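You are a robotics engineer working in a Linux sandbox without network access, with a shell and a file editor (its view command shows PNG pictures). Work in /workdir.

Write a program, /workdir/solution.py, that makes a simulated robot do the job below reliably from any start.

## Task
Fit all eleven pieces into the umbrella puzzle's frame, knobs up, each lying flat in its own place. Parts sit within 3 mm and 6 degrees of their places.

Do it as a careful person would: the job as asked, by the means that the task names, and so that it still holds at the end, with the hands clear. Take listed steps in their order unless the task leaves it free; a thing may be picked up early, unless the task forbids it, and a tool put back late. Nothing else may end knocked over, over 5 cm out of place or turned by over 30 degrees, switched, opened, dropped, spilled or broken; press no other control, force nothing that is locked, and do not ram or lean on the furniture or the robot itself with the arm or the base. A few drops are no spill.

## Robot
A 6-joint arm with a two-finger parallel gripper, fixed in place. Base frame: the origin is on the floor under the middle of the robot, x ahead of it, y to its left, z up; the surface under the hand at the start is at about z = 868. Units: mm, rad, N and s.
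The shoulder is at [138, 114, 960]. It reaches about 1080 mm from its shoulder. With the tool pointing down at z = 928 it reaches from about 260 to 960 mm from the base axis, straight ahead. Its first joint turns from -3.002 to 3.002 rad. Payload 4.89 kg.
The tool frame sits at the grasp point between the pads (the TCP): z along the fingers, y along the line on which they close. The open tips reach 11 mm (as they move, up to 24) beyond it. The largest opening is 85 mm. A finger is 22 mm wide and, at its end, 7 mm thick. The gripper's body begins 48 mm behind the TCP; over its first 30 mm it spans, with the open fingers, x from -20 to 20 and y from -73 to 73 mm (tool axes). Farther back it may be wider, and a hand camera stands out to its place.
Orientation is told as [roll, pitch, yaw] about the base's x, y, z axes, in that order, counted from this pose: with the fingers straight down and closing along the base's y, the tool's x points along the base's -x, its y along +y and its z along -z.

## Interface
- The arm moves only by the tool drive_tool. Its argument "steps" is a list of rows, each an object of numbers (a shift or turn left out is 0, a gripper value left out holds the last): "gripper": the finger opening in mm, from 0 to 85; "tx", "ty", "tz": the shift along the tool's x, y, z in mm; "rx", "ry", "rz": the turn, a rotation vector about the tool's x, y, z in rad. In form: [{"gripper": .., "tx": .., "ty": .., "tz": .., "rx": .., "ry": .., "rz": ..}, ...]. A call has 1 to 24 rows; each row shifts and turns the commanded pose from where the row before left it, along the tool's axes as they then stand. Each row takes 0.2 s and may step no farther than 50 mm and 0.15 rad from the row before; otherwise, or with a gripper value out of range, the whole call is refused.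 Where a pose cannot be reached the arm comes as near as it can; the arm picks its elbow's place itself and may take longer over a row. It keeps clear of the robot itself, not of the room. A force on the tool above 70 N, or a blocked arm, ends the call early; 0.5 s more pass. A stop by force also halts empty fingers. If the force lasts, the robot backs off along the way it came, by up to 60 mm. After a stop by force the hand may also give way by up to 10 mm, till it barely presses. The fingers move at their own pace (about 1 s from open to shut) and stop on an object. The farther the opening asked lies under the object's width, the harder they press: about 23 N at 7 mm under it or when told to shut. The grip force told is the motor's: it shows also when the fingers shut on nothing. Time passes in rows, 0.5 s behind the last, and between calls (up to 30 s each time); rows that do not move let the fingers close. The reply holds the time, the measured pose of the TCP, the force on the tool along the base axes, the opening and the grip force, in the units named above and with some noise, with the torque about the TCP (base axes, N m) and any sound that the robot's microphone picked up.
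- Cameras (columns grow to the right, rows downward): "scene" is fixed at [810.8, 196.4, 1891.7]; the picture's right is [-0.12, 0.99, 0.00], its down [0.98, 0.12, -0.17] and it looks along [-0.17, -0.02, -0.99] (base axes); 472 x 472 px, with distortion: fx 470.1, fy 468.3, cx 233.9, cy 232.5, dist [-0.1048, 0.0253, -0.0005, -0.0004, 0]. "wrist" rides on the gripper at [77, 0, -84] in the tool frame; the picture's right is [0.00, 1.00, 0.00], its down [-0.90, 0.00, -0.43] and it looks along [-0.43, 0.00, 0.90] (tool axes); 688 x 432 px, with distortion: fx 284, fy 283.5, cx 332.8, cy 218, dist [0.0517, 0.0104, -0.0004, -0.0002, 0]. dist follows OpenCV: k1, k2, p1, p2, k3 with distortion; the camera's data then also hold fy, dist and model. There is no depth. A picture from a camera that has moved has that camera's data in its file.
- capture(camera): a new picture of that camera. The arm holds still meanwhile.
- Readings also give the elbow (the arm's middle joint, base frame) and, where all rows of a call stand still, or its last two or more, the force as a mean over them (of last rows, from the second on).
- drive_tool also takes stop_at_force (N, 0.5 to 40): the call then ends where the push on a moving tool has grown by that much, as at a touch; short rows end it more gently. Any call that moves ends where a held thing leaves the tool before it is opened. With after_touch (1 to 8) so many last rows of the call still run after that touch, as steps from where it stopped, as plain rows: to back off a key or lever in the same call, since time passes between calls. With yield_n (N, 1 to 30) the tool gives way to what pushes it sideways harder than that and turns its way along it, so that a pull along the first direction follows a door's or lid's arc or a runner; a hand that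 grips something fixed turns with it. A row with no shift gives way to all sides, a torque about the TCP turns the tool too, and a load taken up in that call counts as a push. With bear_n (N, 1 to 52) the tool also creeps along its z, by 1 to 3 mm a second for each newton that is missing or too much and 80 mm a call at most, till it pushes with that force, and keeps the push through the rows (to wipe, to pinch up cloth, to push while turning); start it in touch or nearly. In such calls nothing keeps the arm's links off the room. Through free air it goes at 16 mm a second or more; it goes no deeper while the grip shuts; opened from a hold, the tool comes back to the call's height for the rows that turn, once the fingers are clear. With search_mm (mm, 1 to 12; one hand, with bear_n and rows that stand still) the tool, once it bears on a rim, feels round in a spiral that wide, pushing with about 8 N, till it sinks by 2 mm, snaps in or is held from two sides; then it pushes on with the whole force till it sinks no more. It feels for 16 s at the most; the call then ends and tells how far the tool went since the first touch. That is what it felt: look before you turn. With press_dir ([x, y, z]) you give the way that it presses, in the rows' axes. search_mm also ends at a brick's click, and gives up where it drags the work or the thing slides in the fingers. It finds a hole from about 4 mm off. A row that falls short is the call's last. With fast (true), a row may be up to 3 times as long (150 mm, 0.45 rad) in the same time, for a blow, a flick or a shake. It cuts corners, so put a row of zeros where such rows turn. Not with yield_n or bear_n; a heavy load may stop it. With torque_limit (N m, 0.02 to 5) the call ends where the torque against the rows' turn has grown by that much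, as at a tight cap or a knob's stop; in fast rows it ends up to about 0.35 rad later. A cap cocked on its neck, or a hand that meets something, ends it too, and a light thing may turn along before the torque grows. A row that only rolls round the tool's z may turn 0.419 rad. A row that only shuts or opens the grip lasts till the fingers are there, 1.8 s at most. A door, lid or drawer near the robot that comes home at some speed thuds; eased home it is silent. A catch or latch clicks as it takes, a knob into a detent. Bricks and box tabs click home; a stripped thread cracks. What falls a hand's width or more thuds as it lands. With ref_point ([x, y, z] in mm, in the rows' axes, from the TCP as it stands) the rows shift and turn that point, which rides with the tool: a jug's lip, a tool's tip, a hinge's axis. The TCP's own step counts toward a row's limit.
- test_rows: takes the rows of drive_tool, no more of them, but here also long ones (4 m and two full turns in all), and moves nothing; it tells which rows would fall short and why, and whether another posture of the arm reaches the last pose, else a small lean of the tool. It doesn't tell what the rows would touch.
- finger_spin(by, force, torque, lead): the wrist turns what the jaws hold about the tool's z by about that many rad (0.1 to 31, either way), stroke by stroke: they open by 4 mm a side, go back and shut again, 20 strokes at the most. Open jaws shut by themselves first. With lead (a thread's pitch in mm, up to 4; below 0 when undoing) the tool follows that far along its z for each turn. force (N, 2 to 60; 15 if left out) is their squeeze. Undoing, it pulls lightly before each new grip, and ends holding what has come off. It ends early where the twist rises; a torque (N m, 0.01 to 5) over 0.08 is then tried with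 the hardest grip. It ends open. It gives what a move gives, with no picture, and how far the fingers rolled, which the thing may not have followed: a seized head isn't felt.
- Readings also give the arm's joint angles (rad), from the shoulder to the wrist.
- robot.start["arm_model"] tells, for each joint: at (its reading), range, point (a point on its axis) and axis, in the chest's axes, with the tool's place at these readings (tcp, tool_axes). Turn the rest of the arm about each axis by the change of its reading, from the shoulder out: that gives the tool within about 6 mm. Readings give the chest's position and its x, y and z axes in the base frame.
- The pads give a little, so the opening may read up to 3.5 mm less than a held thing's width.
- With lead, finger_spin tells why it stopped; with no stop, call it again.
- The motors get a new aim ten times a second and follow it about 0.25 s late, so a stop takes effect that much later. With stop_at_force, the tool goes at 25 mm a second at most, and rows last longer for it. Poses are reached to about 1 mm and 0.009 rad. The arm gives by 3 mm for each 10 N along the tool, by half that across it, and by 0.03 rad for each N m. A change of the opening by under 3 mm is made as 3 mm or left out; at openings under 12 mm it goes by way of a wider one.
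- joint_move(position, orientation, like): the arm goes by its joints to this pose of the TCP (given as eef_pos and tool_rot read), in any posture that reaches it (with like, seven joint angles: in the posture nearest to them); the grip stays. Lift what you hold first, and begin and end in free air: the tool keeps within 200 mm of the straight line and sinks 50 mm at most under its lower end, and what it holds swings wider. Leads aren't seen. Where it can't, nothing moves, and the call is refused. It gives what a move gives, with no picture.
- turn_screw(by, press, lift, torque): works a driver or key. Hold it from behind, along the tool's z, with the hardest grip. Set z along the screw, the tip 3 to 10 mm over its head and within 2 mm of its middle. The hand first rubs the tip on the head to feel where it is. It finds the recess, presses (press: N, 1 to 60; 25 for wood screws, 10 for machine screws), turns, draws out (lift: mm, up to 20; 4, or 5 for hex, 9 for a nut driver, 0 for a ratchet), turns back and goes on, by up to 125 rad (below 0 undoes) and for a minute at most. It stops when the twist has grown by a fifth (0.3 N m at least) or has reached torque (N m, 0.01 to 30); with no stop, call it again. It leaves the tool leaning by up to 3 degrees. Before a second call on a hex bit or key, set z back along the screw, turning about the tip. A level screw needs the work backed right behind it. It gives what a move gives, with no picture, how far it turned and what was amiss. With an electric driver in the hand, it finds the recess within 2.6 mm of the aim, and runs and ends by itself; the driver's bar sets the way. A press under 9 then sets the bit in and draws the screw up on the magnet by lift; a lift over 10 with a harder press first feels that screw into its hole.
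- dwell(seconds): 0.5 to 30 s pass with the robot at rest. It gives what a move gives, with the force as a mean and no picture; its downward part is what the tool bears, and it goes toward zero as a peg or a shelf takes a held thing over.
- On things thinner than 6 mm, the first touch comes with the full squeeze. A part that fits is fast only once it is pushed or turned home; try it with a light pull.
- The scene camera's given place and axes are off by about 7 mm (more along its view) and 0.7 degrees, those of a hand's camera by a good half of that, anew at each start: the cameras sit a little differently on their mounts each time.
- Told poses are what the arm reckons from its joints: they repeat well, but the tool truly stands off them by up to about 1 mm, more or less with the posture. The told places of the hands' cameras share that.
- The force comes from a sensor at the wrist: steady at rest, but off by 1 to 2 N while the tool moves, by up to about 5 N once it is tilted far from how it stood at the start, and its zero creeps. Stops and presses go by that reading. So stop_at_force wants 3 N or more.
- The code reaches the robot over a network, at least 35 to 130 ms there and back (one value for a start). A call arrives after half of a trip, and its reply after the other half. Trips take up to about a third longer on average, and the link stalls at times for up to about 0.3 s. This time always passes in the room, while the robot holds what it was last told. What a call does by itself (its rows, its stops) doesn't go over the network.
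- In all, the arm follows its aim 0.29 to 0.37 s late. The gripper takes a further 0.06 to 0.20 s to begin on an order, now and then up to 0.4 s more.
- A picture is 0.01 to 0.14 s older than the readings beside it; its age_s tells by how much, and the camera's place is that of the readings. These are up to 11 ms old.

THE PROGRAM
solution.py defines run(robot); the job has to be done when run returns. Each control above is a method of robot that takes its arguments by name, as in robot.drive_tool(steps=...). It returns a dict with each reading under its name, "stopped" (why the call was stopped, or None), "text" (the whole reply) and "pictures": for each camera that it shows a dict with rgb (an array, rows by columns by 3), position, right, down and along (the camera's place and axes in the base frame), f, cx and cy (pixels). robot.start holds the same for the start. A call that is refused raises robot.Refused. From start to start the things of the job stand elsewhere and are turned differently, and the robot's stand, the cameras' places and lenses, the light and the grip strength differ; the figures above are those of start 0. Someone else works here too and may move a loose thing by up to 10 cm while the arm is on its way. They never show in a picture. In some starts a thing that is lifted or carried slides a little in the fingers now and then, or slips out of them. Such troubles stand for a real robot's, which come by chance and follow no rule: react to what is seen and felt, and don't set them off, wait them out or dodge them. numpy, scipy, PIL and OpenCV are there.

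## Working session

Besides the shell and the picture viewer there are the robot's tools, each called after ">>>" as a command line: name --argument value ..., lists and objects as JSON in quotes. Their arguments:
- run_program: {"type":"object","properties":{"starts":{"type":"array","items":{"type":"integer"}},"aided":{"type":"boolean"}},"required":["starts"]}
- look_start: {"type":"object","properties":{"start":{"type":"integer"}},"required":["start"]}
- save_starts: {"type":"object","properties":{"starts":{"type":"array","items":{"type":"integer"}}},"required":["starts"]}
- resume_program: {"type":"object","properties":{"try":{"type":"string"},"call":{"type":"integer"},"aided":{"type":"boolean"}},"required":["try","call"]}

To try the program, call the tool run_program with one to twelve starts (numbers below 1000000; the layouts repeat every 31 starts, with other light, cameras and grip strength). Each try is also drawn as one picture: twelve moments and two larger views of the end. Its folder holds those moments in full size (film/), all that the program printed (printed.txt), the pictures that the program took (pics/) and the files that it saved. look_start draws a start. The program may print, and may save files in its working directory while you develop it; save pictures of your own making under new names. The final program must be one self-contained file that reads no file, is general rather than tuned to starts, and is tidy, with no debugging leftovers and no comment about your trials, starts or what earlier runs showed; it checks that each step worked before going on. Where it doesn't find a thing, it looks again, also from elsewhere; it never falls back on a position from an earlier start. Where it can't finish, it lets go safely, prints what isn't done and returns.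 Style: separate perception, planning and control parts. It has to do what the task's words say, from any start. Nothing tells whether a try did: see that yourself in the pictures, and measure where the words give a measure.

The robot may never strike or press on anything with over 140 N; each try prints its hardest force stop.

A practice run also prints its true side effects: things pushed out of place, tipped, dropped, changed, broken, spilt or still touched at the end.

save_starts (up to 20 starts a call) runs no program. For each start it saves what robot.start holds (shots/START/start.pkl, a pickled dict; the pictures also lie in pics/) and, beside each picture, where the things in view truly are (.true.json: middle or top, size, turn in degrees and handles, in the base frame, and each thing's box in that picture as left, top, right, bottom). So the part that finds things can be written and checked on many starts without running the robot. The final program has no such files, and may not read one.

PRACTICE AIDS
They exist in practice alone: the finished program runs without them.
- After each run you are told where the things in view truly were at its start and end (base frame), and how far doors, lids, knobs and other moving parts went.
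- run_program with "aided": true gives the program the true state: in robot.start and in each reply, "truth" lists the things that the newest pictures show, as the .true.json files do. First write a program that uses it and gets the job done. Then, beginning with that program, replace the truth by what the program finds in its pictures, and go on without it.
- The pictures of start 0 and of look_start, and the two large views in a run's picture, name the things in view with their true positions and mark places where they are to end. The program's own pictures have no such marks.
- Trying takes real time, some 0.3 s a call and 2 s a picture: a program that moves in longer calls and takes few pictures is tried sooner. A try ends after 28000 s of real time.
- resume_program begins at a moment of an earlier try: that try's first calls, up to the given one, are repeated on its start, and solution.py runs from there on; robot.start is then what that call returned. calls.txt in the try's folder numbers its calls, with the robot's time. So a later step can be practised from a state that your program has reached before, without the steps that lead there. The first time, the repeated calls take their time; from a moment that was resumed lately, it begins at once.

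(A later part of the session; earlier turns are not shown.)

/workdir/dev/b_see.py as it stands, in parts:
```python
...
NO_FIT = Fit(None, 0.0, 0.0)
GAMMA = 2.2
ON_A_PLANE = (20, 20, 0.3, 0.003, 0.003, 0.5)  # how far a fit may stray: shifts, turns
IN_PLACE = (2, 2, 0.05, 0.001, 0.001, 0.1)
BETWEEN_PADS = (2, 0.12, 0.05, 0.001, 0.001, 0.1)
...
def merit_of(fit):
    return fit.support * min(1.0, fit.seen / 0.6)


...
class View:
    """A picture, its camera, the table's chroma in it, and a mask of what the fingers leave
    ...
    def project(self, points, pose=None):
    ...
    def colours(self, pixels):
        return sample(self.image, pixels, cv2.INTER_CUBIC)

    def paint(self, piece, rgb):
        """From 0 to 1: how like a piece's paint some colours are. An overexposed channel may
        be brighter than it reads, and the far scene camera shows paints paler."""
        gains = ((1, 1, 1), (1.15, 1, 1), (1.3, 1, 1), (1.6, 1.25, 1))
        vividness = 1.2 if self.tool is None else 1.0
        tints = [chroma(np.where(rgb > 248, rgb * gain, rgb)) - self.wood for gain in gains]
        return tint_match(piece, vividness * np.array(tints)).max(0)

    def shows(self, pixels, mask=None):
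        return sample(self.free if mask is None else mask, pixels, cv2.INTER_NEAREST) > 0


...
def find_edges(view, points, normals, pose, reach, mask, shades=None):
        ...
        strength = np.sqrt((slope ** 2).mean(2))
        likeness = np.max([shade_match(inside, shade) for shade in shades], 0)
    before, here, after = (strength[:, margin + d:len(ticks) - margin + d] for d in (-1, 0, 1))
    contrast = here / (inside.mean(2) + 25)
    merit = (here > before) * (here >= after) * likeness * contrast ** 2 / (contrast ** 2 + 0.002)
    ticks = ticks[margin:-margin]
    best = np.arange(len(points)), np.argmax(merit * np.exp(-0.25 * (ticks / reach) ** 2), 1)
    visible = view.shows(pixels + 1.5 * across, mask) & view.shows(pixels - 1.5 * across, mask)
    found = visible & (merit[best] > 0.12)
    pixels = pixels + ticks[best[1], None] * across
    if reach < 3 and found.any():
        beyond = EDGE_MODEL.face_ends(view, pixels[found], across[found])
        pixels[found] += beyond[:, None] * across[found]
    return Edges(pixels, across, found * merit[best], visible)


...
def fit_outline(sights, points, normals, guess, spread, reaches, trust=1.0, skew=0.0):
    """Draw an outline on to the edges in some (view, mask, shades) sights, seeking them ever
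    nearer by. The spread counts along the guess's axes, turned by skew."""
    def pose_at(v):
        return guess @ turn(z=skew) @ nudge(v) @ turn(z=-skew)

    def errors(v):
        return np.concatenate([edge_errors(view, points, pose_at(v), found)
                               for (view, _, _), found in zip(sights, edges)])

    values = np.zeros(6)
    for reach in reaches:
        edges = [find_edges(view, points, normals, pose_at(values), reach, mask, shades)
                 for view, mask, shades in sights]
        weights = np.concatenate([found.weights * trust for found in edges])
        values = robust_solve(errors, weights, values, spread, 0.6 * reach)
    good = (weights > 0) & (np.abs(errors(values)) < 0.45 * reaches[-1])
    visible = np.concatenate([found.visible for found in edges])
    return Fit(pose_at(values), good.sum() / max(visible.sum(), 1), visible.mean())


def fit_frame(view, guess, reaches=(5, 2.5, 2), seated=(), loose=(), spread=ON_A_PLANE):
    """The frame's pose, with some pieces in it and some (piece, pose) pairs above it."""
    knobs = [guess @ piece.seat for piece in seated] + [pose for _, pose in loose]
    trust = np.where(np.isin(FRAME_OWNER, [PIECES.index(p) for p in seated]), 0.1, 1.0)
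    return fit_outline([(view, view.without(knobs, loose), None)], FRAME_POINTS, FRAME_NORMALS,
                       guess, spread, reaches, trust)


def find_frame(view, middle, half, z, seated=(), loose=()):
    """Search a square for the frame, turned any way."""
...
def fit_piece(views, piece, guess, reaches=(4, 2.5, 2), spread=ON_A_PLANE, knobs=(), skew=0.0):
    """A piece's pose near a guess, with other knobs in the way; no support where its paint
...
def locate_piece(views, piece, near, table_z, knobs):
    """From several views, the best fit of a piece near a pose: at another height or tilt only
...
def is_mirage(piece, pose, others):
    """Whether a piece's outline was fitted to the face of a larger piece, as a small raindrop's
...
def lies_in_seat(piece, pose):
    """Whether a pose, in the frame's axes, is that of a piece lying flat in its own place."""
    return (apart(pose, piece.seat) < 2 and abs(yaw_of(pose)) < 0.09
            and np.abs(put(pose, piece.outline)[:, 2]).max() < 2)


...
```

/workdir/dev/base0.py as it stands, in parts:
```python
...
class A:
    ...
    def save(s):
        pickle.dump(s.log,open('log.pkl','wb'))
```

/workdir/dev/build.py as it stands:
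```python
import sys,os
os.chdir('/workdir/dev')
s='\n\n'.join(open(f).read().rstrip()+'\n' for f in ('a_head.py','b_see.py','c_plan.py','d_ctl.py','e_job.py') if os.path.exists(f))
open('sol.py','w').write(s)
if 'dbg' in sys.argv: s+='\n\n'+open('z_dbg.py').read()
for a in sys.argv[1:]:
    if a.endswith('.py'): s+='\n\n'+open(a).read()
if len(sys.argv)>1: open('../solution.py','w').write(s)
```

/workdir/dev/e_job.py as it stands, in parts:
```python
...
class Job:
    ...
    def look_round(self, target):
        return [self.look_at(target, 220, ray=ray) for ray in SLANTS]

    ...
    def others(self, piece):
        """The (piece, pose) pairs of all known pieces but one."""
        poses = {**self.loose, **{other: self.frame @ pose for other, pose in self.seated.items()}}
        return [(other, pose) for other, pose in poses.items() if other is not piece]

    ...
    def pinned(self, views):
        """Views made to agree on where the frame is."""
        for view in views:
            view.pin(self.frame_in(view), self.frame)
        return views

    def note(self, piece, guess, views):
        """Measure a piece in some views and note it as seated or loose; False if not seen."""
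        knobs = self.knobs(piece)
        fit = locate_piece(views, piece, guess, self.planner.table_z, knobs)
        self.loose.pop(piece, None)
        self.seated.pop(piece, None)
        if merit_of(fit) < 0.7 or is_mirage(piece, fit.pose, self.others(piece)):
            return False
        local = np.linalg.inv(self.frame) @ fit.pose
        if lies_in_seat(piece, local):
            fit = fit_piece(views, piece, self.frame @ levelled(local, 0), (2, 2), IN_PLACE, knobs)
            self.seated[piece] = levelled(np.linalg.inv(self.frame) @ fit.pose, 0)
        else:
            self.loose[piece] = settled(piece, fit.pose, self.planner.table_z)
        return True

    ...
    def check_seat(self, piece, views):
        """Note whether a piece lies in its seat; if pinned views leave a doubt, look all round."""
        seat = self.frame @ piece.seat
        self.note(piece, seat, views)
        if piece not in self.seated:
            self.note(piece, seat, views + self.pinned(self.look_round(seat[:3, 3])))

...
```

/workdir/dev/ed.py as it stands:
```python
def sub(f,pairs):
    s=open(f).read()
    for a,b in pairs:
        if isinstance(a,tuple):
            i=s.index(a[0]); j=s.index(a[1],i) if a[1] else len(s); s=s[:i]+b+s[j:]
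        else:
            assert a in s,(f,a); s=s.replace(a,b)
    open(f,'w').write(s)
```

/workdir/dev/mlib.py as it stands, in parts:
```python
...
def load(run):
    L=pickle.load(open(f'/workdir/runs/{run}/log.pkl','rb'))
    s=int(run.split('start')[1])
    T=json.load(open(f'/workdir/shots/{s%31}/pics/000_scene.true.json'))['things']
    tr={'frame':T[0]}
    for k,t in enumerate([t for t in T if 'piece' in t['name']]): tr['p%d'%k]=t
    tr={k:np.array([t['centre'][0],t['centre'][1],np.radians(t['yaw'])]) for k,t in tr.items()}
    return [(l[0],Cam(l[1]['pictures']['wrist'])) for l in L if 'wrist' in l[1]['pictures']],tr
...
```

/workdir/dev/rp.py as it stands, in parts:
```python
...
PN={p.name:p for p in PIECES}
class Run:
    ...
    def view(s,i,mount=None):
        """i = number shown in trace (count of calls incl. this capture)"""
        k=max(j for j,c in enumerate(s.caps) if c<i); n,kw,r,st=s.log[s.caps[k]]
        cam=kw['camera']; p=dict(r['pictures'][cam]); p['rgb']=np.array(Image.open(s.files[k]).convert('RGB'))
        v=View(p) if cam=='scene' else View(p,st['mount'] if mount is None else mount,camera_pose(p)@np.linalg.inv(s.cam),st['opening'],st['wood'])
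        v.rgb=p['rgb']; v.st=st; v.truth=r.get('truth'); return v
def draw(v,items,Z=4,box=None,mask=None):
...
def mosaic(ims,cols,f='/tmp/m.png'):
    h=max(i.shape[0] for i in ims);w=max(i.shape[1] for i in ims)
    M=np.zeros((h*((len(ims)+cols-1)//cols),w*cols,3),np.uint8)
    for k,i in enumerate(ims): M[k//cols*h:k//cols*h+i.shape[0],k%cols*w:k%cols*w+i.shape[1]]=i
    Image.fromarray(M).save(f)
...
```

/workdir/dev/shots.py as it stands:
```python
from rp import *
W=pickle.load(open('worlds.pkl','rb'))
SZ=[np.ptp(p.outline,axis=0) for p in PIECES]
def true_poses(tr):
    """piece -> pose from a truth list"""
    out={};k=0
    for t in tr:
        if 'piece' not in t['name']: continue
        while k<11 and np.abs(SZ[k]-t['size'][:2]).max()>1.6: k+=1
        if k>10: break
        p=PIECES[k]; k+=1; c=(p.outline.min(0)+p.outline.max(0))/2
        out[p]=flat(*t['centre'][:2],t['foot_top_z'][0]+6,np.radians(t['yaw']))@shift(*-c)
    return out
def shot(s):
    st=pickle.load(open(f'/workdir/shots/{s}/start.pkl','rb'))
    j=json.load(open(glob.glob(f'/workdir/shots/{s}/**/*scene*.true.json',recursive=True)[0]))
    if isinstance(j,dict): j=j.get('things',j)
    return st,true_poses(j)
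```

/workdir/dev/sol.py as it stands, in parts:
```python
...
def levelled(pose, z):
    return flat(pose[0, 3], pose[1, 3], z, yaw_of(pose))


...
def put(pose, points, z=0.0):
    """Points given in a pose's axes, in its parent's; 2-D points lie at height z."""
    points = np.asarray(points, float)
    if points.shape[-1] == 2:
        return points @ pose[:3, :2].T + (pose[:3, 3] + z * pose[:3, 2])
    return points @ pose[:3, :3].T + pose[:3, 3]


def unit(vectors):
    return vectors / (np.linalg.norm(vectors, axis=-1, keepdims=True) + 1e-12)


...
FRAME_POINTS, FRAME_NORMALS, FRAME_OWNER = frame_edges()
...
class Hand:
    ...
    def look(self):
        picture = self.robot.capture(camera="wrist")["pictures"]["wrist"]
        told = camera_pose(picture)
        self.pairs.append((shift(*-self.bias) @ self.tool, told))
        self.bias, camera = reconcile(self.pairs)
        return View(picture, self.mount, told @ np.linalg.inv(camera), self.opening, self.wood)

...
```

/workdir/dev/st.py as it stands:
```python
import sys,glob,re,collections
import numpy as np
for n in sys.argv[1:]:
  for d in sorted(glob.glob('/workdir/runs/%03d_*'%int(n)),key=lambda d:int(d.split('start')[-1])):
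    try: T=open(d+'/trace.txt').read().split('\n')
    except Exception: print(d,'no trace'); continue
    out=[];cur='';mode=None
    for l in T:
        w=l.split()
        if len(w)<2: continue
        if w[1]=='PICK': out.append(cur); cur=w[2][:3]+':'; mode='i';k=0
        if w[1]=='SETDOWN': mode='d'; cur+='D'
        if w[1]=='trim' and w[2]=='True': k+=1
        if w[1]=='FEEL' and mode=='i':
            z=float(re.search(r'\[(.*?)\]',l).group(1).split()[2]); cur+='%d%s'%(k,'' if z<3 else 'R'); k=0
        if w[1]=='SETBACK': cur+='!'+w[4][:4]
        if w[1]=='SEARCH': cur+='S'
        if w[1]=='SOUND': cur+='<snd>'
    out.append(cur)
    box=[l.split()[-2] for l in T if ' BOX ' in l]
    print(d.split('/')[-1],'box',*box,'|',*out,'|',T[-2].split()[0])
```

>>> run_program --starts '[113,426,927]' --aided true

```text
start 113: the program ran to its end; ended at 949 s after 495 calls; force stops 0; side effects: none; picture: runs/018_start113/film.png
truly, at the start (base frame, mm): puzzle frame middle [796.0, 22.0, 875.0], turned -92.0 degrees; canopy piece middle [705.0, -214.0, 880.0], turned -154.0 degrees; canopy piece middle [970.0, 235.0, 880.0], turned -9.0 degrees; canopy piece middle [578.0, 9.0, 880.0], turned 119.0 degrees; canopy piece middle [831.0, 203.0, 880.0], turned -20.0 degrees; canopy piece middle [567.0, 226.0, 880.0], turned -64.0 degrees; handle piece middle [804.0, -208.0, 880.0], turned -8.0 degrees; cloud piece middle [618.0, 100.0, 880.0], turned 139.0 degrees; cloud piece middle [561.0, -326.0, 880.0], turned 113.0 degrees; large raindrop piece middle [585.0, -177.0, 880.0], turned 174.0 degrees; medium raindrop piece middle [732.0, 208.0, 880.0], turned 157.0 degrees; small raindrop piece middle [944.0, -69.0, 880.0],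 turned 24.0 degrees
truly, at the end (base frame, mm): puzzle frame middle [796.0, 22.0, 875.0], turned -92.0 degrees; canopy piece middle [844.0, 98.0, 889.0], turned -92.0 degrees; canopy piece middle [841.0, 81.0, 889.0], turned -92.0 degrees; canopy piece middle [836.0, 53.0, 889.0], turned -92.0 degrees; canopy piece middle [839.0, 25.0, 889.0], turned -92.0 degrees; canopy piece middle [841.0, 7.0, 889.0], turned -92.0 degrees; handle piece middle [759.0, 74.0, 889.0], turned -93.0 degrees; cloud piece middle [742.0, -12.0, 889.0], turned -93.0 degrees; cloud piece middle [738.0, -57.0, 889.0], turned -92.0 degrees; large raindrop piece middle [843.0, -66.0, 889.0], turned -92.0 degrees; medium raindrop piece middle [786.0, -49.0, 889.0], turned -93.0 degrees; small raindrop piece middle [771.0, 111.0, 889.0], turned -92.0 degrees
truly, parts that move: first bench drawer slides from 0 (shut) to 360 (open) mm: 0 at the start, 0 to 0 on the way, 0 at the end
large raindrop: the frame was not where it had been
white cloud: no grasp reaches its knob
white cloud: no grasp reaches its knob
white cloud: no grasp reaches its knob
white cloud: no grasp reaches its knob
white cloud: no grasp reaches its knob
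white cloud: no grasp reaches its knob
white cloud: no grasp reaches its knob
white cloud: no grasp reaches its knob
white cloud: no grasp reaches its knob
white cloud: no grasp reaches its knob
white cloud: no grasp reaches its knob
white cloud: no grasp reaches its knob
white cloud: no grasp reaches its knob
white cloud: no grasp reaches its knob
white cloud: no grasp reaches its knob
white cloud: no grasp reaches its knob
white cloud: no grasp reaches its knob
Not in the frame: white cloud.

start 426: the program ran to its end; ended at 694 s after 409 calls; force stops 0; side effects: none; picture: runs/018_start426/film.png
truly, at the start (base frame, mm): puzzle frame middle [829.0, 109.0, 875.0], turned -87.0 degrees; canopy piece middle [581.0, -195.0, 880.0], turned 18.0 degrees; canopy piece middle [930.0, 347.0, 880.0], turned 69.0 degrees; canopy piece middle [831.0, 319.0, 880.0], turned 45.0 degrees; canopy piece middle [724.0, 315.0, 880.0], turned -101.0 degrees; canopy piece middle [586.0, 223.0, 880.0], turned 93.0 degrees; handle piece middle [764.0, -135.0, 880.0], turned -100.0 degrees; cloud piece middle [606.0, 122.0, 880.0], turned -62.0 degrees; cloud piece middle [663.0, -84.0, 880.0], turned 153.0 degrees; large raindrop piece middle [637.0, 11.0, 880.0], turned 60.0 degrees; medium raindrop piece middle [824.0, 382.0, 880.0], turned -1.0 degrees; small raindrop piece middle [759.0, -60.0, 880.0], turned 106.0 degrees
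truly, at the end (base frame, mm): puzzle frame middle [829.0, 109.0, 875.0], turned -87.0 degrees; canopy piece middle [870.0, 188.0, 889.0], turned -87.0 degrees; canopy piece middle [869.0, 171.0, 889.0], turned -87.0 degrees; canopy piece middle [867.0, 143.0, 889.0], turned -87.0 degrees; canopy piece middle [872.0, 115.0, 889.0], turned -87.0 degrees; canopy piece middle [875.0, 98.0, 889.0], turned -87.0 degrees; handle piece middle [788.0, 156.0, 889.0], turned -87.0 degrees; cloud piece middle [779.0, 70.0, 889.0], turned -88.0 degrees; cloud piece middle [779.0, 25.0, 889.0], turned -86.0 degrees; large raindrop piece middle [884.0, 26.0, 889.0], turned -87.0 degrees; medium raindrop piece middle [826.0, 38.0, 889.0], turned -87.0 degrees; small raindrop piece middle [796.0, 195.0, 889.0], turned -86.0 degrees
truly, parts that move: first bench drawer slides from 0 (shut) to 360 (open) mm: 0 at the start, 0 to 0 on the way, 0 at the end; second bench drawer slides from 0 (shut) to 360 (open) mm: 0 at the start, 0 to 0 on the way, 0 at the end
orange panel: it has slipped out of the fingers
purple panel: it has slipped out of the fingers
All eleven pieces lie in place.

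start 927: the program ran to its end; ended at 678 s after 398 calls; force stops 0; side effects: none; picture: runs/018_start927/film.png
truly, at the start (base frame, mm): puzzle frame middle [815.0, 95.0, 875.0], turned -93.0 degrees; canopy piece middle [1051.0, 96.0, 880.0], turned 28.0 degrees; canopy piece middle [971.0, 219.0, 880.0], turned 44.0 degrees; canopy piece middle [640.0, -162.0, 880.0], turned 148.0 degrees; canopy piece middle [656.0, 192.0, 880.0], turned -23.0 degrees; canopy piece middle [743.0, 295.0, 880.0], turned -61.0 degrees; handle piece middle [819.0, -107.0, 880.0], turned 115.0 degrees; cloud piece middle [659.0, -70.0, 880.0], turned -62.0 degrees; cloud piece middle [652.0, 94.0, 880.0], turned 17.0 degrees; large raindrop piece middle [719.0, -156.0, 880.0], turned 113.0 degrees; medium raindrop piece middle [951.0, 312.0, 880.0], turned -52.0 degrees; small raindrop piece middle [670.0, 3.0, 880.0], turned -124.0 degrees
truly, at the end (base frame, mm): puzzle frame middle [815.0, 95.0, 875.0], turned -93.0 degrees; canopy piece middle [865.0, 170.0, 889.0], turned -93.0 degrees; canopy piece middle [860.0, 153.0, 889.0], turned -93.0 degrees; canopy piece middle [855.0, 125.0, 889.0], turned -93.0 degrees; canopy piece middle [858.0, 97.0, 889.0], turned -93.0 degrees; canopy piece middle [860.0, 79.0, 889.0], turned -93.0 degrees; handle piece middle [779.0, 148.0, 889.0], turned -93.0 degrees; cloud piece middle [761.0, 62.0, 889.0], turned -93.0 degrees; cloud piece middle [756.0, 17.0, 889.0], turned -94.0 degrees; large raindrop piece middle [861.0, 7.0, 889.0], turned -93.0 degrees; medium raindrop piece middle [804.0, 24.0, 889.0], turned -93.0 degrees; small raindrop piece middle [791.0, 185.0, 889.0], turned -93.0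 degrees
truly, parts that move: first bench drawer slides from 0 (shut) to 360 (open) mm: 0 at the start, 0 to 0 on the way, 0 at the end
orange panel: it has slipped out of the fingers
large raindrop: it has slipped out of the fingers
All eleven pieces lie in place.
```

```bash
cd /workdir/dev; python3 st.py 18 | cut -c1-330; for s in 113 426 927; do grep -A5 ROUND ../runs/018_start$s/trace.txt | grep LOCATE | cut -c14-75; done | awk 'NR<=10 || NR%3==0'; grep -B6 -A60 "SETBACK the frame" ../runs/018_start113/trace.txt | grep -v -E " fit |SEATED" | cut -c1-130 | head -60
```

```text
018_start113 box 0.78 0.77 |  red:3 ora:4 yel:1 gre:0 pur:1 han:0 whi:2 gre:0 lar:1!wasS!reac!reac!reac!reac!reac med:4 sma:1!reac!reac!reac!reac!reac!reac!reac!reac!reac!reac!reac!reac | 495
018_start426 box 0.86 0.91 |  red:1 ora:!slipS ora:9R3 yel:0 gre:0 pur:!slipS pur:0 han:1 whi:1 gre:0 lar:0 med:1 sma:0 | 409
018_start927 box 0.80 0.98 |  red:1 ora:!slipS ora:0 yel:1 gre:0 pur:2 han:5 whi:1 gre:0 lar:!slipS lar:1 med:2 sma:0 | 398
red panel 0.97 0.96 [-0.35 0.07 0.01 -0.02 0.02 -0.12] (841.7 
orange panel 0.89 0.94 [-0.45 0.05 -0.03 0.01 0.01 -0.16] (838
yellow panel 0.93 0.94 [-0.02 -0.13 0.06 0.02 -0.01 0.11] (835
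green panel 0.98 0.94 [-0.23 0.48 -0.00 -0.03 -0.00 -0.04] (83
purple panel 0.97 0.95 [0.30 -0.04 -0.10 -0.02 0.01 -0.03] (83
handle 0.93 0.92 [-0.03 -0.06 -0.01 0.02 0.04 -0.19] (754.7 55
white cloud 0.78 0.95 [0.03 -0.01 0.08 -0.01 -0.01 -0.22] (737
grey cloud 0.97 0.92 [-0.19 0.06 -0.04 -0.04 -0.01 0.05] (734.
medium raindrop 0.99 0.86 [0.01 0.07 -0.03 -0.01 -0.00 -0.73] 
small raindrop 0.97 0.83 [0.49 0.05 0.00 -0.00 0.01 0.21] (768
orange panel 0.99 0.94 [0.52 0.44 0.00 -0.00 0.00 0.02] (866.9
purple panel 0.97 0.94 [0.08 -0.12 -0.08 -0.01 0.02 -0.24] (87
grey cloud 0.99 0.93 [-0.18 -0.28 -0.00 -0.01 0.01 0.52] (775.
small raindrop 0.96 0.81 [-0.37 0.17 -0.03 0.00 -0.00 0.46] (7
yellow panel 0.98 0.95 [0.29 -0.67 0.04 0.00 -0.00 -0.19] (854
handle 0.99 0.91 [-0.25 0.19 -0.04 -0.01 -0.00 0.50] (775.1 12
large raindrop 1.00 0.92 [0.02 0.41 -0.02 0.01 0.01 0.11] (856
291 ROUND large raindrop
299   fitframe 0.99 0.81 [0.32 -0.51 0.02 0.02 -0.04 -0.05]
299   fitframe 1.00 0.51 [-0.80 0.34 0.19 -0.01 -0.02 -0.06]
299   fitframe 0.94 0.63 [-0.56 -0.70 0.24 -0.02 -0.03 -0.02]
299   fitframe 0.70 0.49 [-0.04 -0.52 0.25 0.07 -0.11 0.06]
301   findframe 0.89 0.96 (795.8 21.9 883.1 y-92.6 t0.2)
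301 SETBACK the frame was not where it had been
303   findframe 0.87 0.96 (796.0 22.0 883.3 y-92.6 t0.3)
307   fitframe 0.86 0.88 [0.14 -0.16 0.51 -0.04 -0.06 -0.01]
307   fitframe 0.88 0.78 [0.50 -0.12 0.26 -0.00 0.04 -0.02]
307   LOCATE red panel 0.87 0.79 [-0.31 -0.25 -0.00 0.02 0.04 -0.12] (841.8 103.4 882.3 y-92.7 t0.0)
307   LOCATE orange panel 0.94 0.89 [-0.37 -0.24 0.03 0.04 0.02 -0.04] (838.4 79.3 882.3 y-92.6 t0.0)
307   LOCATE yellow panel 0.88 0.92 [0.06 -0.09 0.02 0.02 0.02 0.15] (835.3 52.3 882.3 y-92.4 t0.0)
307   LOCATE green panel 1.00 0.96 [-0.30 0.40 -0.00 -0.02 -0.01 0.00] (836.6 25.7 882.3 y-92.6 t0.0)
307   LOCATE purple panel 0.96 0.98 [0.12 -0.06 -0.03 -0.03 -0.02 0.04] (837.4 1.0 882.2 y-92.5 t0.0)
307   LOCATE handle 0.97 0.83 [0.10 0.04 0.02 0.00 0.03 0.04] (755.2 55.8 882.3 y-92.5 t0.0)
307   LOCATE white cloud 0.46 1.00 [0.33 0.13 0.00 0.00 -0.00 -0.41] (738.0 -13.7 882.3 y-93.0 t0.0)
315   fitframe 0.83 0.64 [1.36 -0.30 0.50 0.13 -0.03 -0.01]
315   fitframe 0.94 0.52 [0.37 0.08 -0.57 -0.09 -0.06 0.03]
315   fitframe 0.94 0.74 [-0.08 -0.47 0.13 -0.04 -0.00 -0.01]
315   fitframe 0.88 0.90 [0.10 -0.77 0.66 0.19 0.12 0.06]
315   LOCATE white cloud 0.55 0.95 [0.16 0.17 0.03 -0.01 -0.01 -0.34] (738.1 -13.5 882.3 y-92.9 t0.0)
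315   LOCATE grey cloud 0.93 1.00 [-0.22 0.00 -0.02 -0.00 0.01 0.00] (734.8 -54.8 882.2 y-92.6 t0.0)
315   LOCATE large raindrop 1.00 0.70 [-0.30 0.20 -0.00 -0.01 0.01 0.26] (838.0 -67.1 882.3 y-92.3 t0.0)
315 SEARCH white cloud
320   fitframe 0.90 0.70 [0.43 -0.23 0.24 0.01 -0.03 -0.02]
320   fitframe 0.88 0.72 [0.16 -0.81 0.28 -0.06 0.02 -0.03]
320   LOCATE white cloud 0.63 1.00 [-0.74 0.08 9.26 -0.19 0.26 -0.45] (738.2 -13.3 882.5 y-93.0 t0.3)
328   FALLEN white cloud 0.96 (738.0 11.0 883.2 y148.9 t174.7)
328 SETBACK no grasp reaches its knob
330   findframe 0.85 0.95 (796.0 22.1 883.7 y-92.6 t0.3)
334   fitframe 0.85 0.89 [0.23 -0.37 0.34 -0.05 -0.06 -0.03]
334   fitframe 0.85 0.77 [0.76 -0.08 0.52 0.03 0.06 -0.06]
334   LOCATE red panel 0.83 0.79 [-0.29 -0.29 -0.02 0.01 0.04 -0.14] (841.8 103.5 882.2 y-92.7 t0.0)
334   LOCATE orange panel 0.94 0.90 [-0.37 -0.30 0.02 0.04 0.02 0.09] (838.3 79.4 882.3 y-92.5 t0.0)
334   LOCATE yellow panel 0.93 0.91 [0.19 -0.53 0.26 1.52 1.86 -0.24] (834.9 52.3 882.5 y-92.8 t2.4)
334   LOCATE green panel 0.99 0.97 [-0.32 0.40 -0.00 -0.02 -0.01 0.05] (836.6 25.8 882.3 y-92.5 t0.0)
334   LOCATE purple panel 0.96 0.98 [0.08 -0.02 -0.03 -0.04 -0.02 0.10] (837.5 1.1 882.2 y-92.5 t0.0)
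334   LOCATE handle 0.98 0.92 [0.06 -0.01 0.02 0.00 0.02 0.01] (755.2 55.9 882.3 y-92.6 t0.0)
```

```bash
cd /workdir/dev; cat > y11.py <<'E'
from rp import *
R=Run(18,113); p=PN['white cloud']; ims=[]
for i in (299,305,307,309,311,313,315,318,320):
    v=R.view(i); s=v.st; F=fit_frame(v,levelled(s['frame'],s['back'][2,3]+15),seated=[PN[k] for k in s['seated']]).pose
    g=F@p.seat; f=fit_piece([v],p,g,(2.5,2),IN_PLACE)
    px=v.project(put(F,FRAME_POINTS-3*FRAME_NORMALS)); fc=v.colours(px)[v.shows(px)]
    print(i,'%.2f'%f.support,unit(g[:3,3]-v.pose[:3,3]),np.linalg.norm(g[:3,3]-v.pose[:3,3]).round(),np.median(v.colours(v.project(put(g,p.border))),0).round(),np.median(fc,0).round(),v.rgb.mean().round(),np.median(v.rgb))
    c=np.clip(v.project(g[None,:3,3])[0].astype(int),[100,70],[588,362])
    ims.append(draw(v,[(put(f.pose,p.points[::6]),(0,255,0))],2,np.r_[c-(100,70),c+(100,70)]))
ims+= [cv2.resize(R.view(i).rgb,(400,251),interpolation=cv2.INTER_AREA) for i in (299,305,320)]
mosaic(ims,3)
E
python3 y11.py
```

```text
299 0.61 [-0.46 -0.43 -0.78] 228.0 [255. 255. 255.] [255. 255. 254.] 178.0 189.0
305 0.35 [-0.24 -0.14 -0.96] 250.0 [255. 255. 255.] [255. 255. 233.] 161.0 168.0
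307 0.61 [ 0.17  0.18 -0.97] 213.0 [255. 255. 255.] [255. 255. 242.] 168.0 183.0
309 0.43 [ 0.65 -0.05 -0.76] 232.0 [255. 255. 255.] [255. 255. 243.] 172.0 178.0
311 0.83 [ 0.    0.69 -0.73] 219.0 [255. 255. 255.] [255. 254. 218.] 146.0 149.0
313 0.63 [-0.73 -0.04 -0.68] 222.0 [255. 255. 255.] [254. 237. 201.] 140.0 142.0
315 0.50 [-0.02 -0.65 -0.76] 234.0 [255. 255. 255.] [255. 255. 237.] 168.0 178.0
318 0.72 [-0.01  0.01 -1.  ] 168.0 [255. 255. 255.] [255. 255. 236.] 177.0 199.0
320 0.53 [-0.33 -0.34 -0.88] 192.0 [255. 255. 255.] [255. 255. 235.] 172.0 185.0
```

View /tmp/m.png

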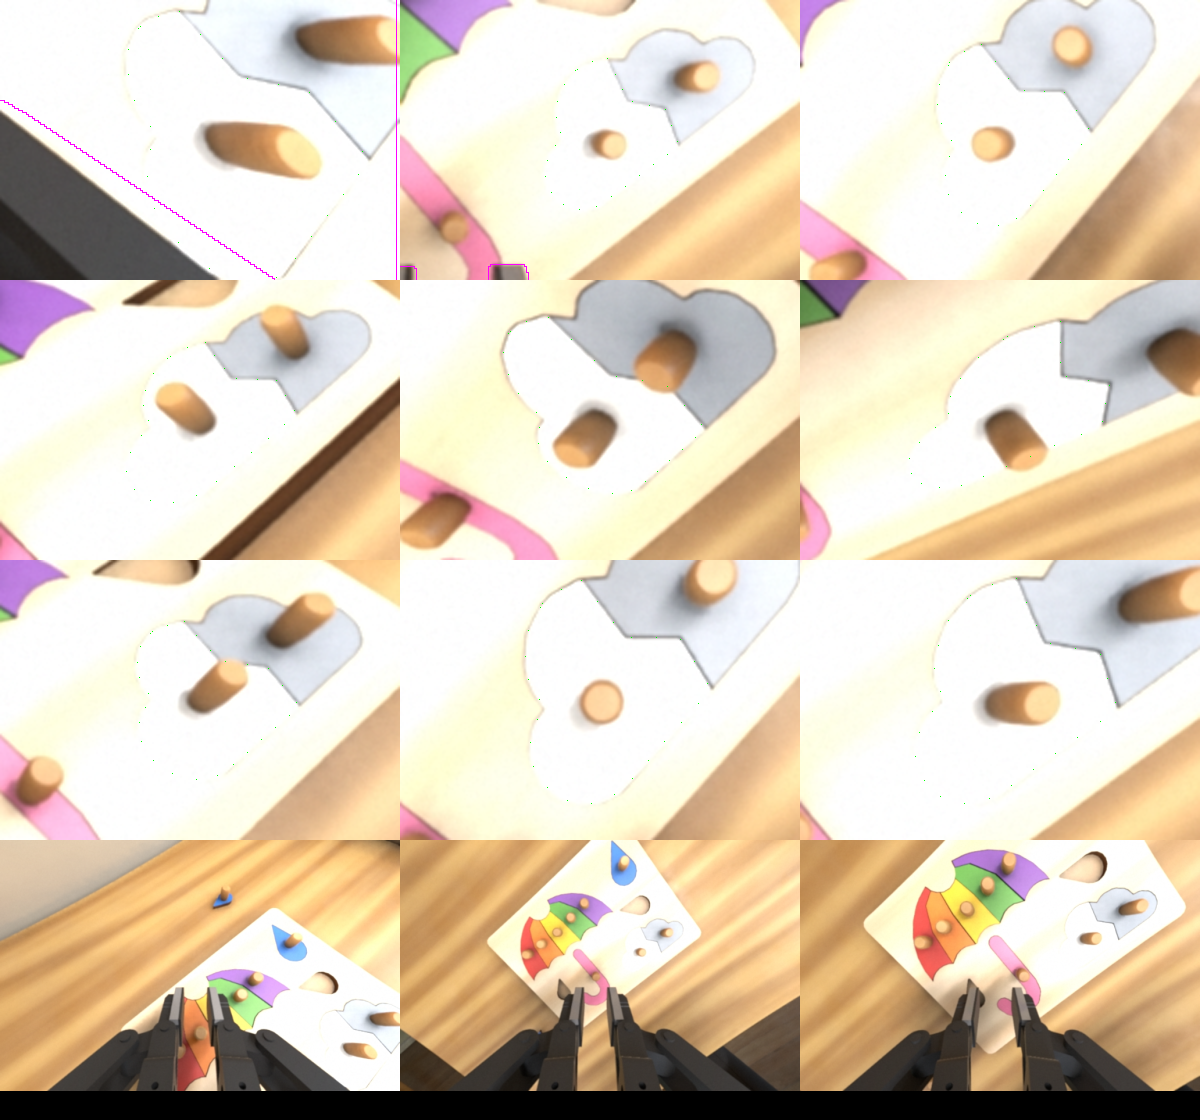

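```bash
cd /workdir/dev; cat > /tmp/e.py <<'E'
from ed import sub
sub('b_see.py',[
("GAMMA = 2.2\n","GAMMA = 2.2\nGLARE = 248                                    # a channel above this is overexposed\n"),
("rgb > 248","rgb > GLARE"),
("""    found = visible & (merit[best] > 0.12)
""","""    found = visible & (merit[best] > 0.12)
    visible &= found | (profile[..., 1].mean(1) < GLARE)
"""),
("good.sum() / max(visible.sum(), 1)","(good.sum() + 1) / (visible.sum() + 1)")])
sub('e_job.py',[
(("    def note(self","            fit = fit_piece(views, piece, self.frame @ levelled"),'''    def note(self, piece, guess, views, least_in_seat=0.7):
        """Measure a piece in some views and note it as seated or loose; False if not seen."""
        knobs = self.knobs(piece)
        fit = locate_piece(views, piece, guess, self.planner.table_z, knobs)
        self.loose.pop(piece, None)
        self.seated.pop(piece, None)
        in_seat = lies_in_seat(piece, np.linalg.inv(self.frame) @ fit.pose)
        if (merit_of(fit) < (least_in_seat if in_seat else 0.7)
                or is_mirage(piece, fit.pose, self.others(piece))):
            return False
        if in_seat:
'''),
("self.pinned(self.look_round(seat[:3, 3])))","self.pinned(self.look_round(seat[:3, 3])), 0.4)")])
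E
PYTHONPATH=. python3 /tmp/e.py; python3 build.py; sed -i "s/'%.2f'%f.support,/'%.2f %.2f'%f[1:],/" y11.py; python3 y11.py | cut -c1-14; ls ../shots | wc -l; ls ../shots | tr '\n' ' '
```

```text
299 0.91 0.55 
305 0.98 0.36 
307 0.96 0.63 
309 0.93 0.45 
311 0.94 0.85 
313 0.95 0.62 
315 0.95 0.48 
318 0.97 0.75 
320 0.99 0.54 
40
0 1 10 11 12 13 14 15 16 17 18 19 2 20 21 22 23 24 25 26 27 28 29 3 30 31 32 33 34 35 36 37 38 39 4 5 6 7 8 9 
```

>>> save_starts --starts '[2000,2001,2002,2003,2004,2005,2006,2007,2008,2009,2010,2011,2012,2013,2014,2015,2016,2017,2018,2019]'

```text
shots/2000: start.pkl, pics/000_scene.true.json, pics/000_wrist.true.json
shots/2001: start.pkl, pics/000_scene.true.json, pics/000_wrist.true.json
shots/2002: start.pkl, pics/000_scene.true.json, pics/000_wrist.true.json
shots/2003: start.pkl, pics/000_scene.true.json, pics/000_wrist.true.json
shots/2004: start.pkl, pics/000_scene.true.json, pics/000_wrist.true.json
shots/2005: start.pkl, pics/000_scene.true.json, pics/000_wrist.true.json
shots/2006: start.pkl, pics/000_scene.true.json, pics/000_wrist.true.json
shots/2007: start.pkl, pics/000_scene.true.json, pics/000_wrist.true.json
shots/2008: start.pkl, pics/000_scene.true.json, pics/000_wrist.true.json
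shots/2009: start.pkl, pics/000_scene.true.json, pics/000_wrist.true.json
shots/2010: start.pkl, pics/000_scene.true.json, pics/000_wrist.true.json
shots/2011: start.pkl, pics/000_scene.true.json, pics/000_wrist.true.json
shots/2012: start.pkl, pics/000_scene.true.json, pics/000_wrist.true.json
shots/2013: start.pkl, pics/000_scene.true.json, pics/000_wrist.true.json
shots/2014: start.pkl, pics/000_scene.true.json, pics/000_wrist.true.json
shots/2015: start.pkl, pics/000_scene.true.json, pics/000_wrist.true.json
shots/2016: start.pkl, pics/000_scene.true.json, pics/000_wrist.true.json
shots/2017: start.pkl, pics/000_scene.true.json, pics/000_wrist.true.json
shots/2018: start.pkl, pics/000_scene.true.json, pics/000_wrist.true.json
shots/2019: start.pkl, pics/000_scene.true.json, pics/000_wrist.true.json
```

>>> save_starts --starts '[2020,2021,2022,2023,2024,2025,2026,2027,2028,2029,2030,2031,2032,2033,2034,2035,2036,2037,2038,2039]'

```text
shots/2020: start.pkl, pics/000_scene.true.json, pics/000_wrist.true.json
shots/2021: start.pkl, pics/000_scene.true.json, pics/000_wrist.true.json
shots/2022: start.pkl, pics/000_scene.true.json, pics/000_wrist.true.json
shots/2023: start.pkl, pics/000_scene.true.json, pics/000_wrist.true.json
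shots/2024: start.pkl, pics/000_scene.true.json, pics/000_wrist.true.json
shots/2025: start.pkl, pics/000_scene.true.json, pics/000_wrist.true.json
shots/2026: start.pkl, pics/000_scene.true.json, pics/000_wrist.true.json
shots/2027: start.pkl, pics/000_scene.true.json, pics/000_wrist.true.json
shots/2028: start.pkl, pics/000_scene.true.json, pics/000_wrist.true.json
shots/2029: start.pkl, pics/000_scene.true.json, pics/000_wrist.true.json
shots/2030: start.pkl, pics/000_scene.true.json, pics/000_wrist.true.json
shots/2031: start.pkl, pics/000_scene.true.json, pics/000_wrist.true.json
shots/2032: start.pkl, pics/000_scene.true.json, pics/000_wrist.true.json
shots/2033: start.pkl, pics/000_scene.true.json, pics/000_wrist.true.json
shots/2034: start.pkl, pics/000_scene.true.json, pics/000_wrist.true.json
shots/2035: start.pkl, pics/000_scene.true.json, pics/000_wrist.true.json
shots/2036: start.pkl, pics/000_scene.true.json, pics/000_wrist.true.json
shots/2037: start.pkl, pics/000_scene.true.json, pics/000_wrist.true.json
shots/2038: start.pkl, pics/000_scene.true.json, pics/000_wrist.true.json
shots/2039: start.pkl, pics/000_scene.true.json, pics/000_wrist.true.json
```

>>> save_starts --starts '[2040,2041,2042,2043,2044,2045,2046,2047,2048,2049,2050,2051,2052,2053,2054,2055,2056,2057,2058,2059]'

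```text
shots/2040: start.pkl, pics/000_scene.true.json, pics/000_wrist.true.json
shots/2041: start.pkl, pics/000_scene.true.json, pics/000_wrist.true.json
shots/2042: start.pkl, pics/000_scene.true.json, pics/000_wrist.true.json
shots/2043: start.pkl, pics/000_scene.true.json, pics/000_wrist.true.json
shots/2044: start.pkl, pics/000_scene.true.json, pics/000_wrist.true.json
shots/2045: start.pkl, pics/000_scene.true.json, pics/000_wrist.true.json
shots/2046: start.pkl, pics/000_scene.true.json, pics/000_wrist.true.json
shots/2047: start.pkl, pics/000_scene.true.json, pics/000_wrist.true.json
shots/2048: start.pkl, pics/000_scene.true.json, pics/000_wrist.true.json
shots/2049: start.pkl, pics/000_scene.true.json, pics/000_wrist.true.json
shots/2050: start.pkl, pics/000_scene.true.json, pics/000_wrist.true.json
shots/2051: start.pkl, pics/000_scene.true.json, pics/000_wrist.true.json
shots/2052: start.pkl, pics/000_scene.true.json, pics/000_wrist.true.json
shots/2053: start.pkl, pics/000_scene.true.json, pics/000_wrist.true.json
shots/2054: start.pkl, pics/000_scene.true.json, pics/000_wrist.true.json
shots/2055: start.pkl, pics/000_scene.true.json, pics/000_wrist.true.json
shots/2056: start.pkl, pics/000_scene.true.json, pics/000_wrist.true.json
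shots/2057: start.pkl, pics/000_scene.true.json, pics/000_wrist.true.json
shots/2058: start.pkl, pics/000_scene.true.json, pics/000_wrist.true.json
shots/2059: start.pkl, pics/000_scene.true.json, pics/000_wrist.true.json
```

>>> save_starts --starts '[2060,2061,2062,2063,2064,2065,2066,2067,2068,2069,2070,2071,2072,2073,2074,2075,2076,2077,2078,2079]'

```text
shots/2060: start.pkl, pics/000_scene.true.json, pics/000_wrist.true.json
shots/2061: start.pkl, pics/000_scene.true.json, pics/000_wrist.true.json
shots/2062: start.pkl, pics/000_scene.true.json, pics/000_wrist.true.json
shots/2063: start.pkl, pics/000_scene.true.json, pics/000_wrist.true.json
shots/2064: start.pkl, pics/000_scene.true.json, pics/000_wrist.true.json
shots/2065: start.pkl, pics/000_scene.true.json, pics/000_wrist.true.json
shots/2066: start.pkl, pics/000_scene.true.json, pics/000_wrist.true.json
shots/2067: start.pkl, pics/000_scene.true.json, pics/000_wrist.true.json
shots/2068: start.pkl, pics/000_scene.true.json, pics/000_wrist.true.json
shots/2069: start.pkl, pics/000_scene.true.json, pics/000_wrist.true.json
shots/2070: start.pkl, pics/000_scene.true.json, pics/000_wrist.true.json
shots/2071: start.pkl, pics/000_scene.true.json, pics/000_wrist.true.json
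shots/2072: start.pkl, pics/000_scene.true.json, pics/000_wrist.true.json
shots/2073: start.pkl, pics/000_scene.true.json, pics/000_wrist.true.json
shots/2074: start.pkl, pics/000_scene.true.json, pics/000_wrist.true.json
shots/2075: start.pkl, pics/000_scene.true.json, pics/000_wrist.true.json
shots/2076: start.pkl, pics/000_scene.true.json, pics/000_wrist.true.json
shots/2077: start.pkl, pics/000_scene.true.json, pics/000_wrist.true.json
shots/2078: start.pkl, pics/000_scene.true.json, pics/000_wrist.true.json
shots/2079: start.pkl, pics/000_scene.true.json, pics/000_wrist.true.json
```

>>> save_starts --starts '[2080,2081,2082,2083,2084,2085,2086,2087,2088,2089,2090,2091,2092,2093,2094,2095,2096,2097,113,426]'

```text
shots/2080: start.pkl, pics/000_scene.true.json, pics/000_wrist.true.json
shots/2081: start.pkl, pics/000_scene.true.json, pics/000_wrist.true.json
shots/2082: start.pkl, pics/000_scene.true.json, pics/000_wrist.true.json
shots/2083: start.pkl, pics/000_scene.true.json, pics/000_wrist.true.json
shots/2084: start.pkl, pics/000_scene.true.json, pics/000_wrist.true.json
shots/2085: start.pkl, pics/000_scene.true.json, pics/000_wrist.true.json
shots/2086: start.pkl, pics/000_scene.true.json, pics/000_wrist.true.json
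shots/2087: start.pkl, pics/000_scene.true.json, pics/000_wrist.true.json
shots/2088: start.pkl, pics/000_scene.true.json, pics/000_wrist.true.json
shots/2089: start.pkl, pics/000_scene.true.json, pics/000_wrist.true.json
shots/2090: start.pkl, pics/000_scene.true.json, pics/000_wrist.true.json
shots/2091: start.pkl, pics/000_scene.true.json, pics/000_wrist.true.json
shots/2092: start.pkl, pics/000_scene.true.json, pics/000_wrist.true.json
shots/2093: start.pkl, pics/000_scene.true.json, pics/000_wrist.true.json
shots/2094: start.pkl, pics/000_scene.true.json, pics/000_wrist.true.json
shots/2095: start.pkl, pics/000_scene.true.json, pics/000_wrist.true.json
shots/2096: start.pkl, pics/000_scene.true.json, pics/000_wrist.true.json
shots/2097: start.pkl, pics/000_scene.true.json, pics/000_wrist.true.json
shots/113: start.pkl, pics/000_scene.true.json, pics/000_wrist.true.json
shots/426: start.pkl, pics/000_scene.true.json, pics/000_wrist.true.json
```

```bash
cd /workdir/dev; cat > y12.py <<'E'
from shots import *
import os
rows=[]
for d in glob.glob('/workdir/shots/*'):
    s=int(d.split('/')[-1]); st=pickle.load(open(d+'/start.pkl','rb')); r=[s]
    for c in ('wrist','scene'):
        im=np.float32(st['pictures'][c]['rgb']); g=im.mean(2)
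        noise=np.median(np.abs(g-cv2.GaussianBlur(g,(0,0),1.)))*1.5
        gr=lambda k:np.percentile(ndimage.gaussian_gradient_magnitude(g,k),99.7)
        m=im.mean((0,1))
        r+=[((im/255)**2.2).mean()**(1/2.2)*255,noise,gr(.6)/gr(2),np.log(m[0]/m[1]),np.log(m[2]/m[1])]
    v=View(st['pictures']['scene']); top=883
    f=find_frame(v,put(v.pose,(0,0,(top-v.pose[2,3])/v.pose[2,2])),700,top)
    r+=[merit_of(f)]
    rows.append(r)
A=np.array(rows); np.save('cams.npy',A)
for j,n in enumerate('bright noise sharp r b Sbright Snoise Ssharp Sr Sb frame'.split(),1):
    k=np.argsort(A[:,j]); print(n,*['%d:%.2f'%(A[i,0],A[i,j]) for i in k[:4]],'... %.2f ...'%np.median(A[:,j]),*['%d:%.2f'%(A[i,0],A[i,j]) for i in k[-4:]],'| 113:%.2f'%A[A[:,0]==113,j][0])
E
time python3 y12.py
```

```text
bright 2077:75.14 2026:88.78 2031:90.28 2092:96.40 ... 122.42 ... 2062:155.84 2070:156.78 2030:160.18 22:160.98 | 113:145.20
noise 2064:0.69 2072:0.80 2044:0.82 36:0.82 ... 1.33 ... 2025:2.05 2063:2.10 2070:2.15 2069:2.16 | 113:1.09
sharp 2090:1.64 2071:1.66 2032:1.66 2092:1.73 ... 2.21 ... 1:2.72 2000:2.74 15:2.77 2056:2.91 | 113:1.91
r 2020:0.06 28:0.09 2024:0.09 2036:0.09 ... 0.19 ... 2077:0.28 2078:0.29 2066:0.31 2029:0.32 | 113:0.16
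b 2086:-0.40 2063:-0.38 2079:-0.38 2038:-0.37 ... -0.29 ... 26:-0.20 16:-0.20 29:-0.20 2062:-0.18 | 113:-0.25
Sbright 2038:96.72 2012:97.35 2018:104.51 2042:105.11 ... 127.76 ... 2070:158.42 2006:160.24 15:161.24 2004:163.83 | 113:128.32
Snoise 2019:0.88 2038:0.88 38:0.90 39:0.94 ... 1.45 ... 2045:2.23 21:2.32 113:2.32 2026:2.43 | 113:2.32
Ssharp 2084:1.91 2032:1.97 2055:1.98 38:2.01 ... 2.36 ... 2052:2.75 2001:2.76 21:2.77 23:2.85 | 113:2.74
Sr 2020:0.05 14:0.06 2010:0.06 29:0.07 ... 0.15 ... 2066:0.26 2032:0.26 26:0.28 2026:0.31 | 113:0.14
Sb 2032:-0.37 2026:-0.36 2053:-0.33 2029:-0.32 ... -0.23 ... 2009:-0.15 2034:-0.14 16:-0.14 29:-0.09 | 113:-0.20
frame 2027:0.99 2022:0.99 14:0.99 2095:0.99 ... 1.00 ... 2058:1.00 2021:1.00 2090:1.00 2086:1.00 | 113:1.00
real	8m19.797s
user	8m50.654s
sys	0m7.116s
```

```bash
cd /workdir/dev; python3 build.py dbg
```

```text
(no output)
```

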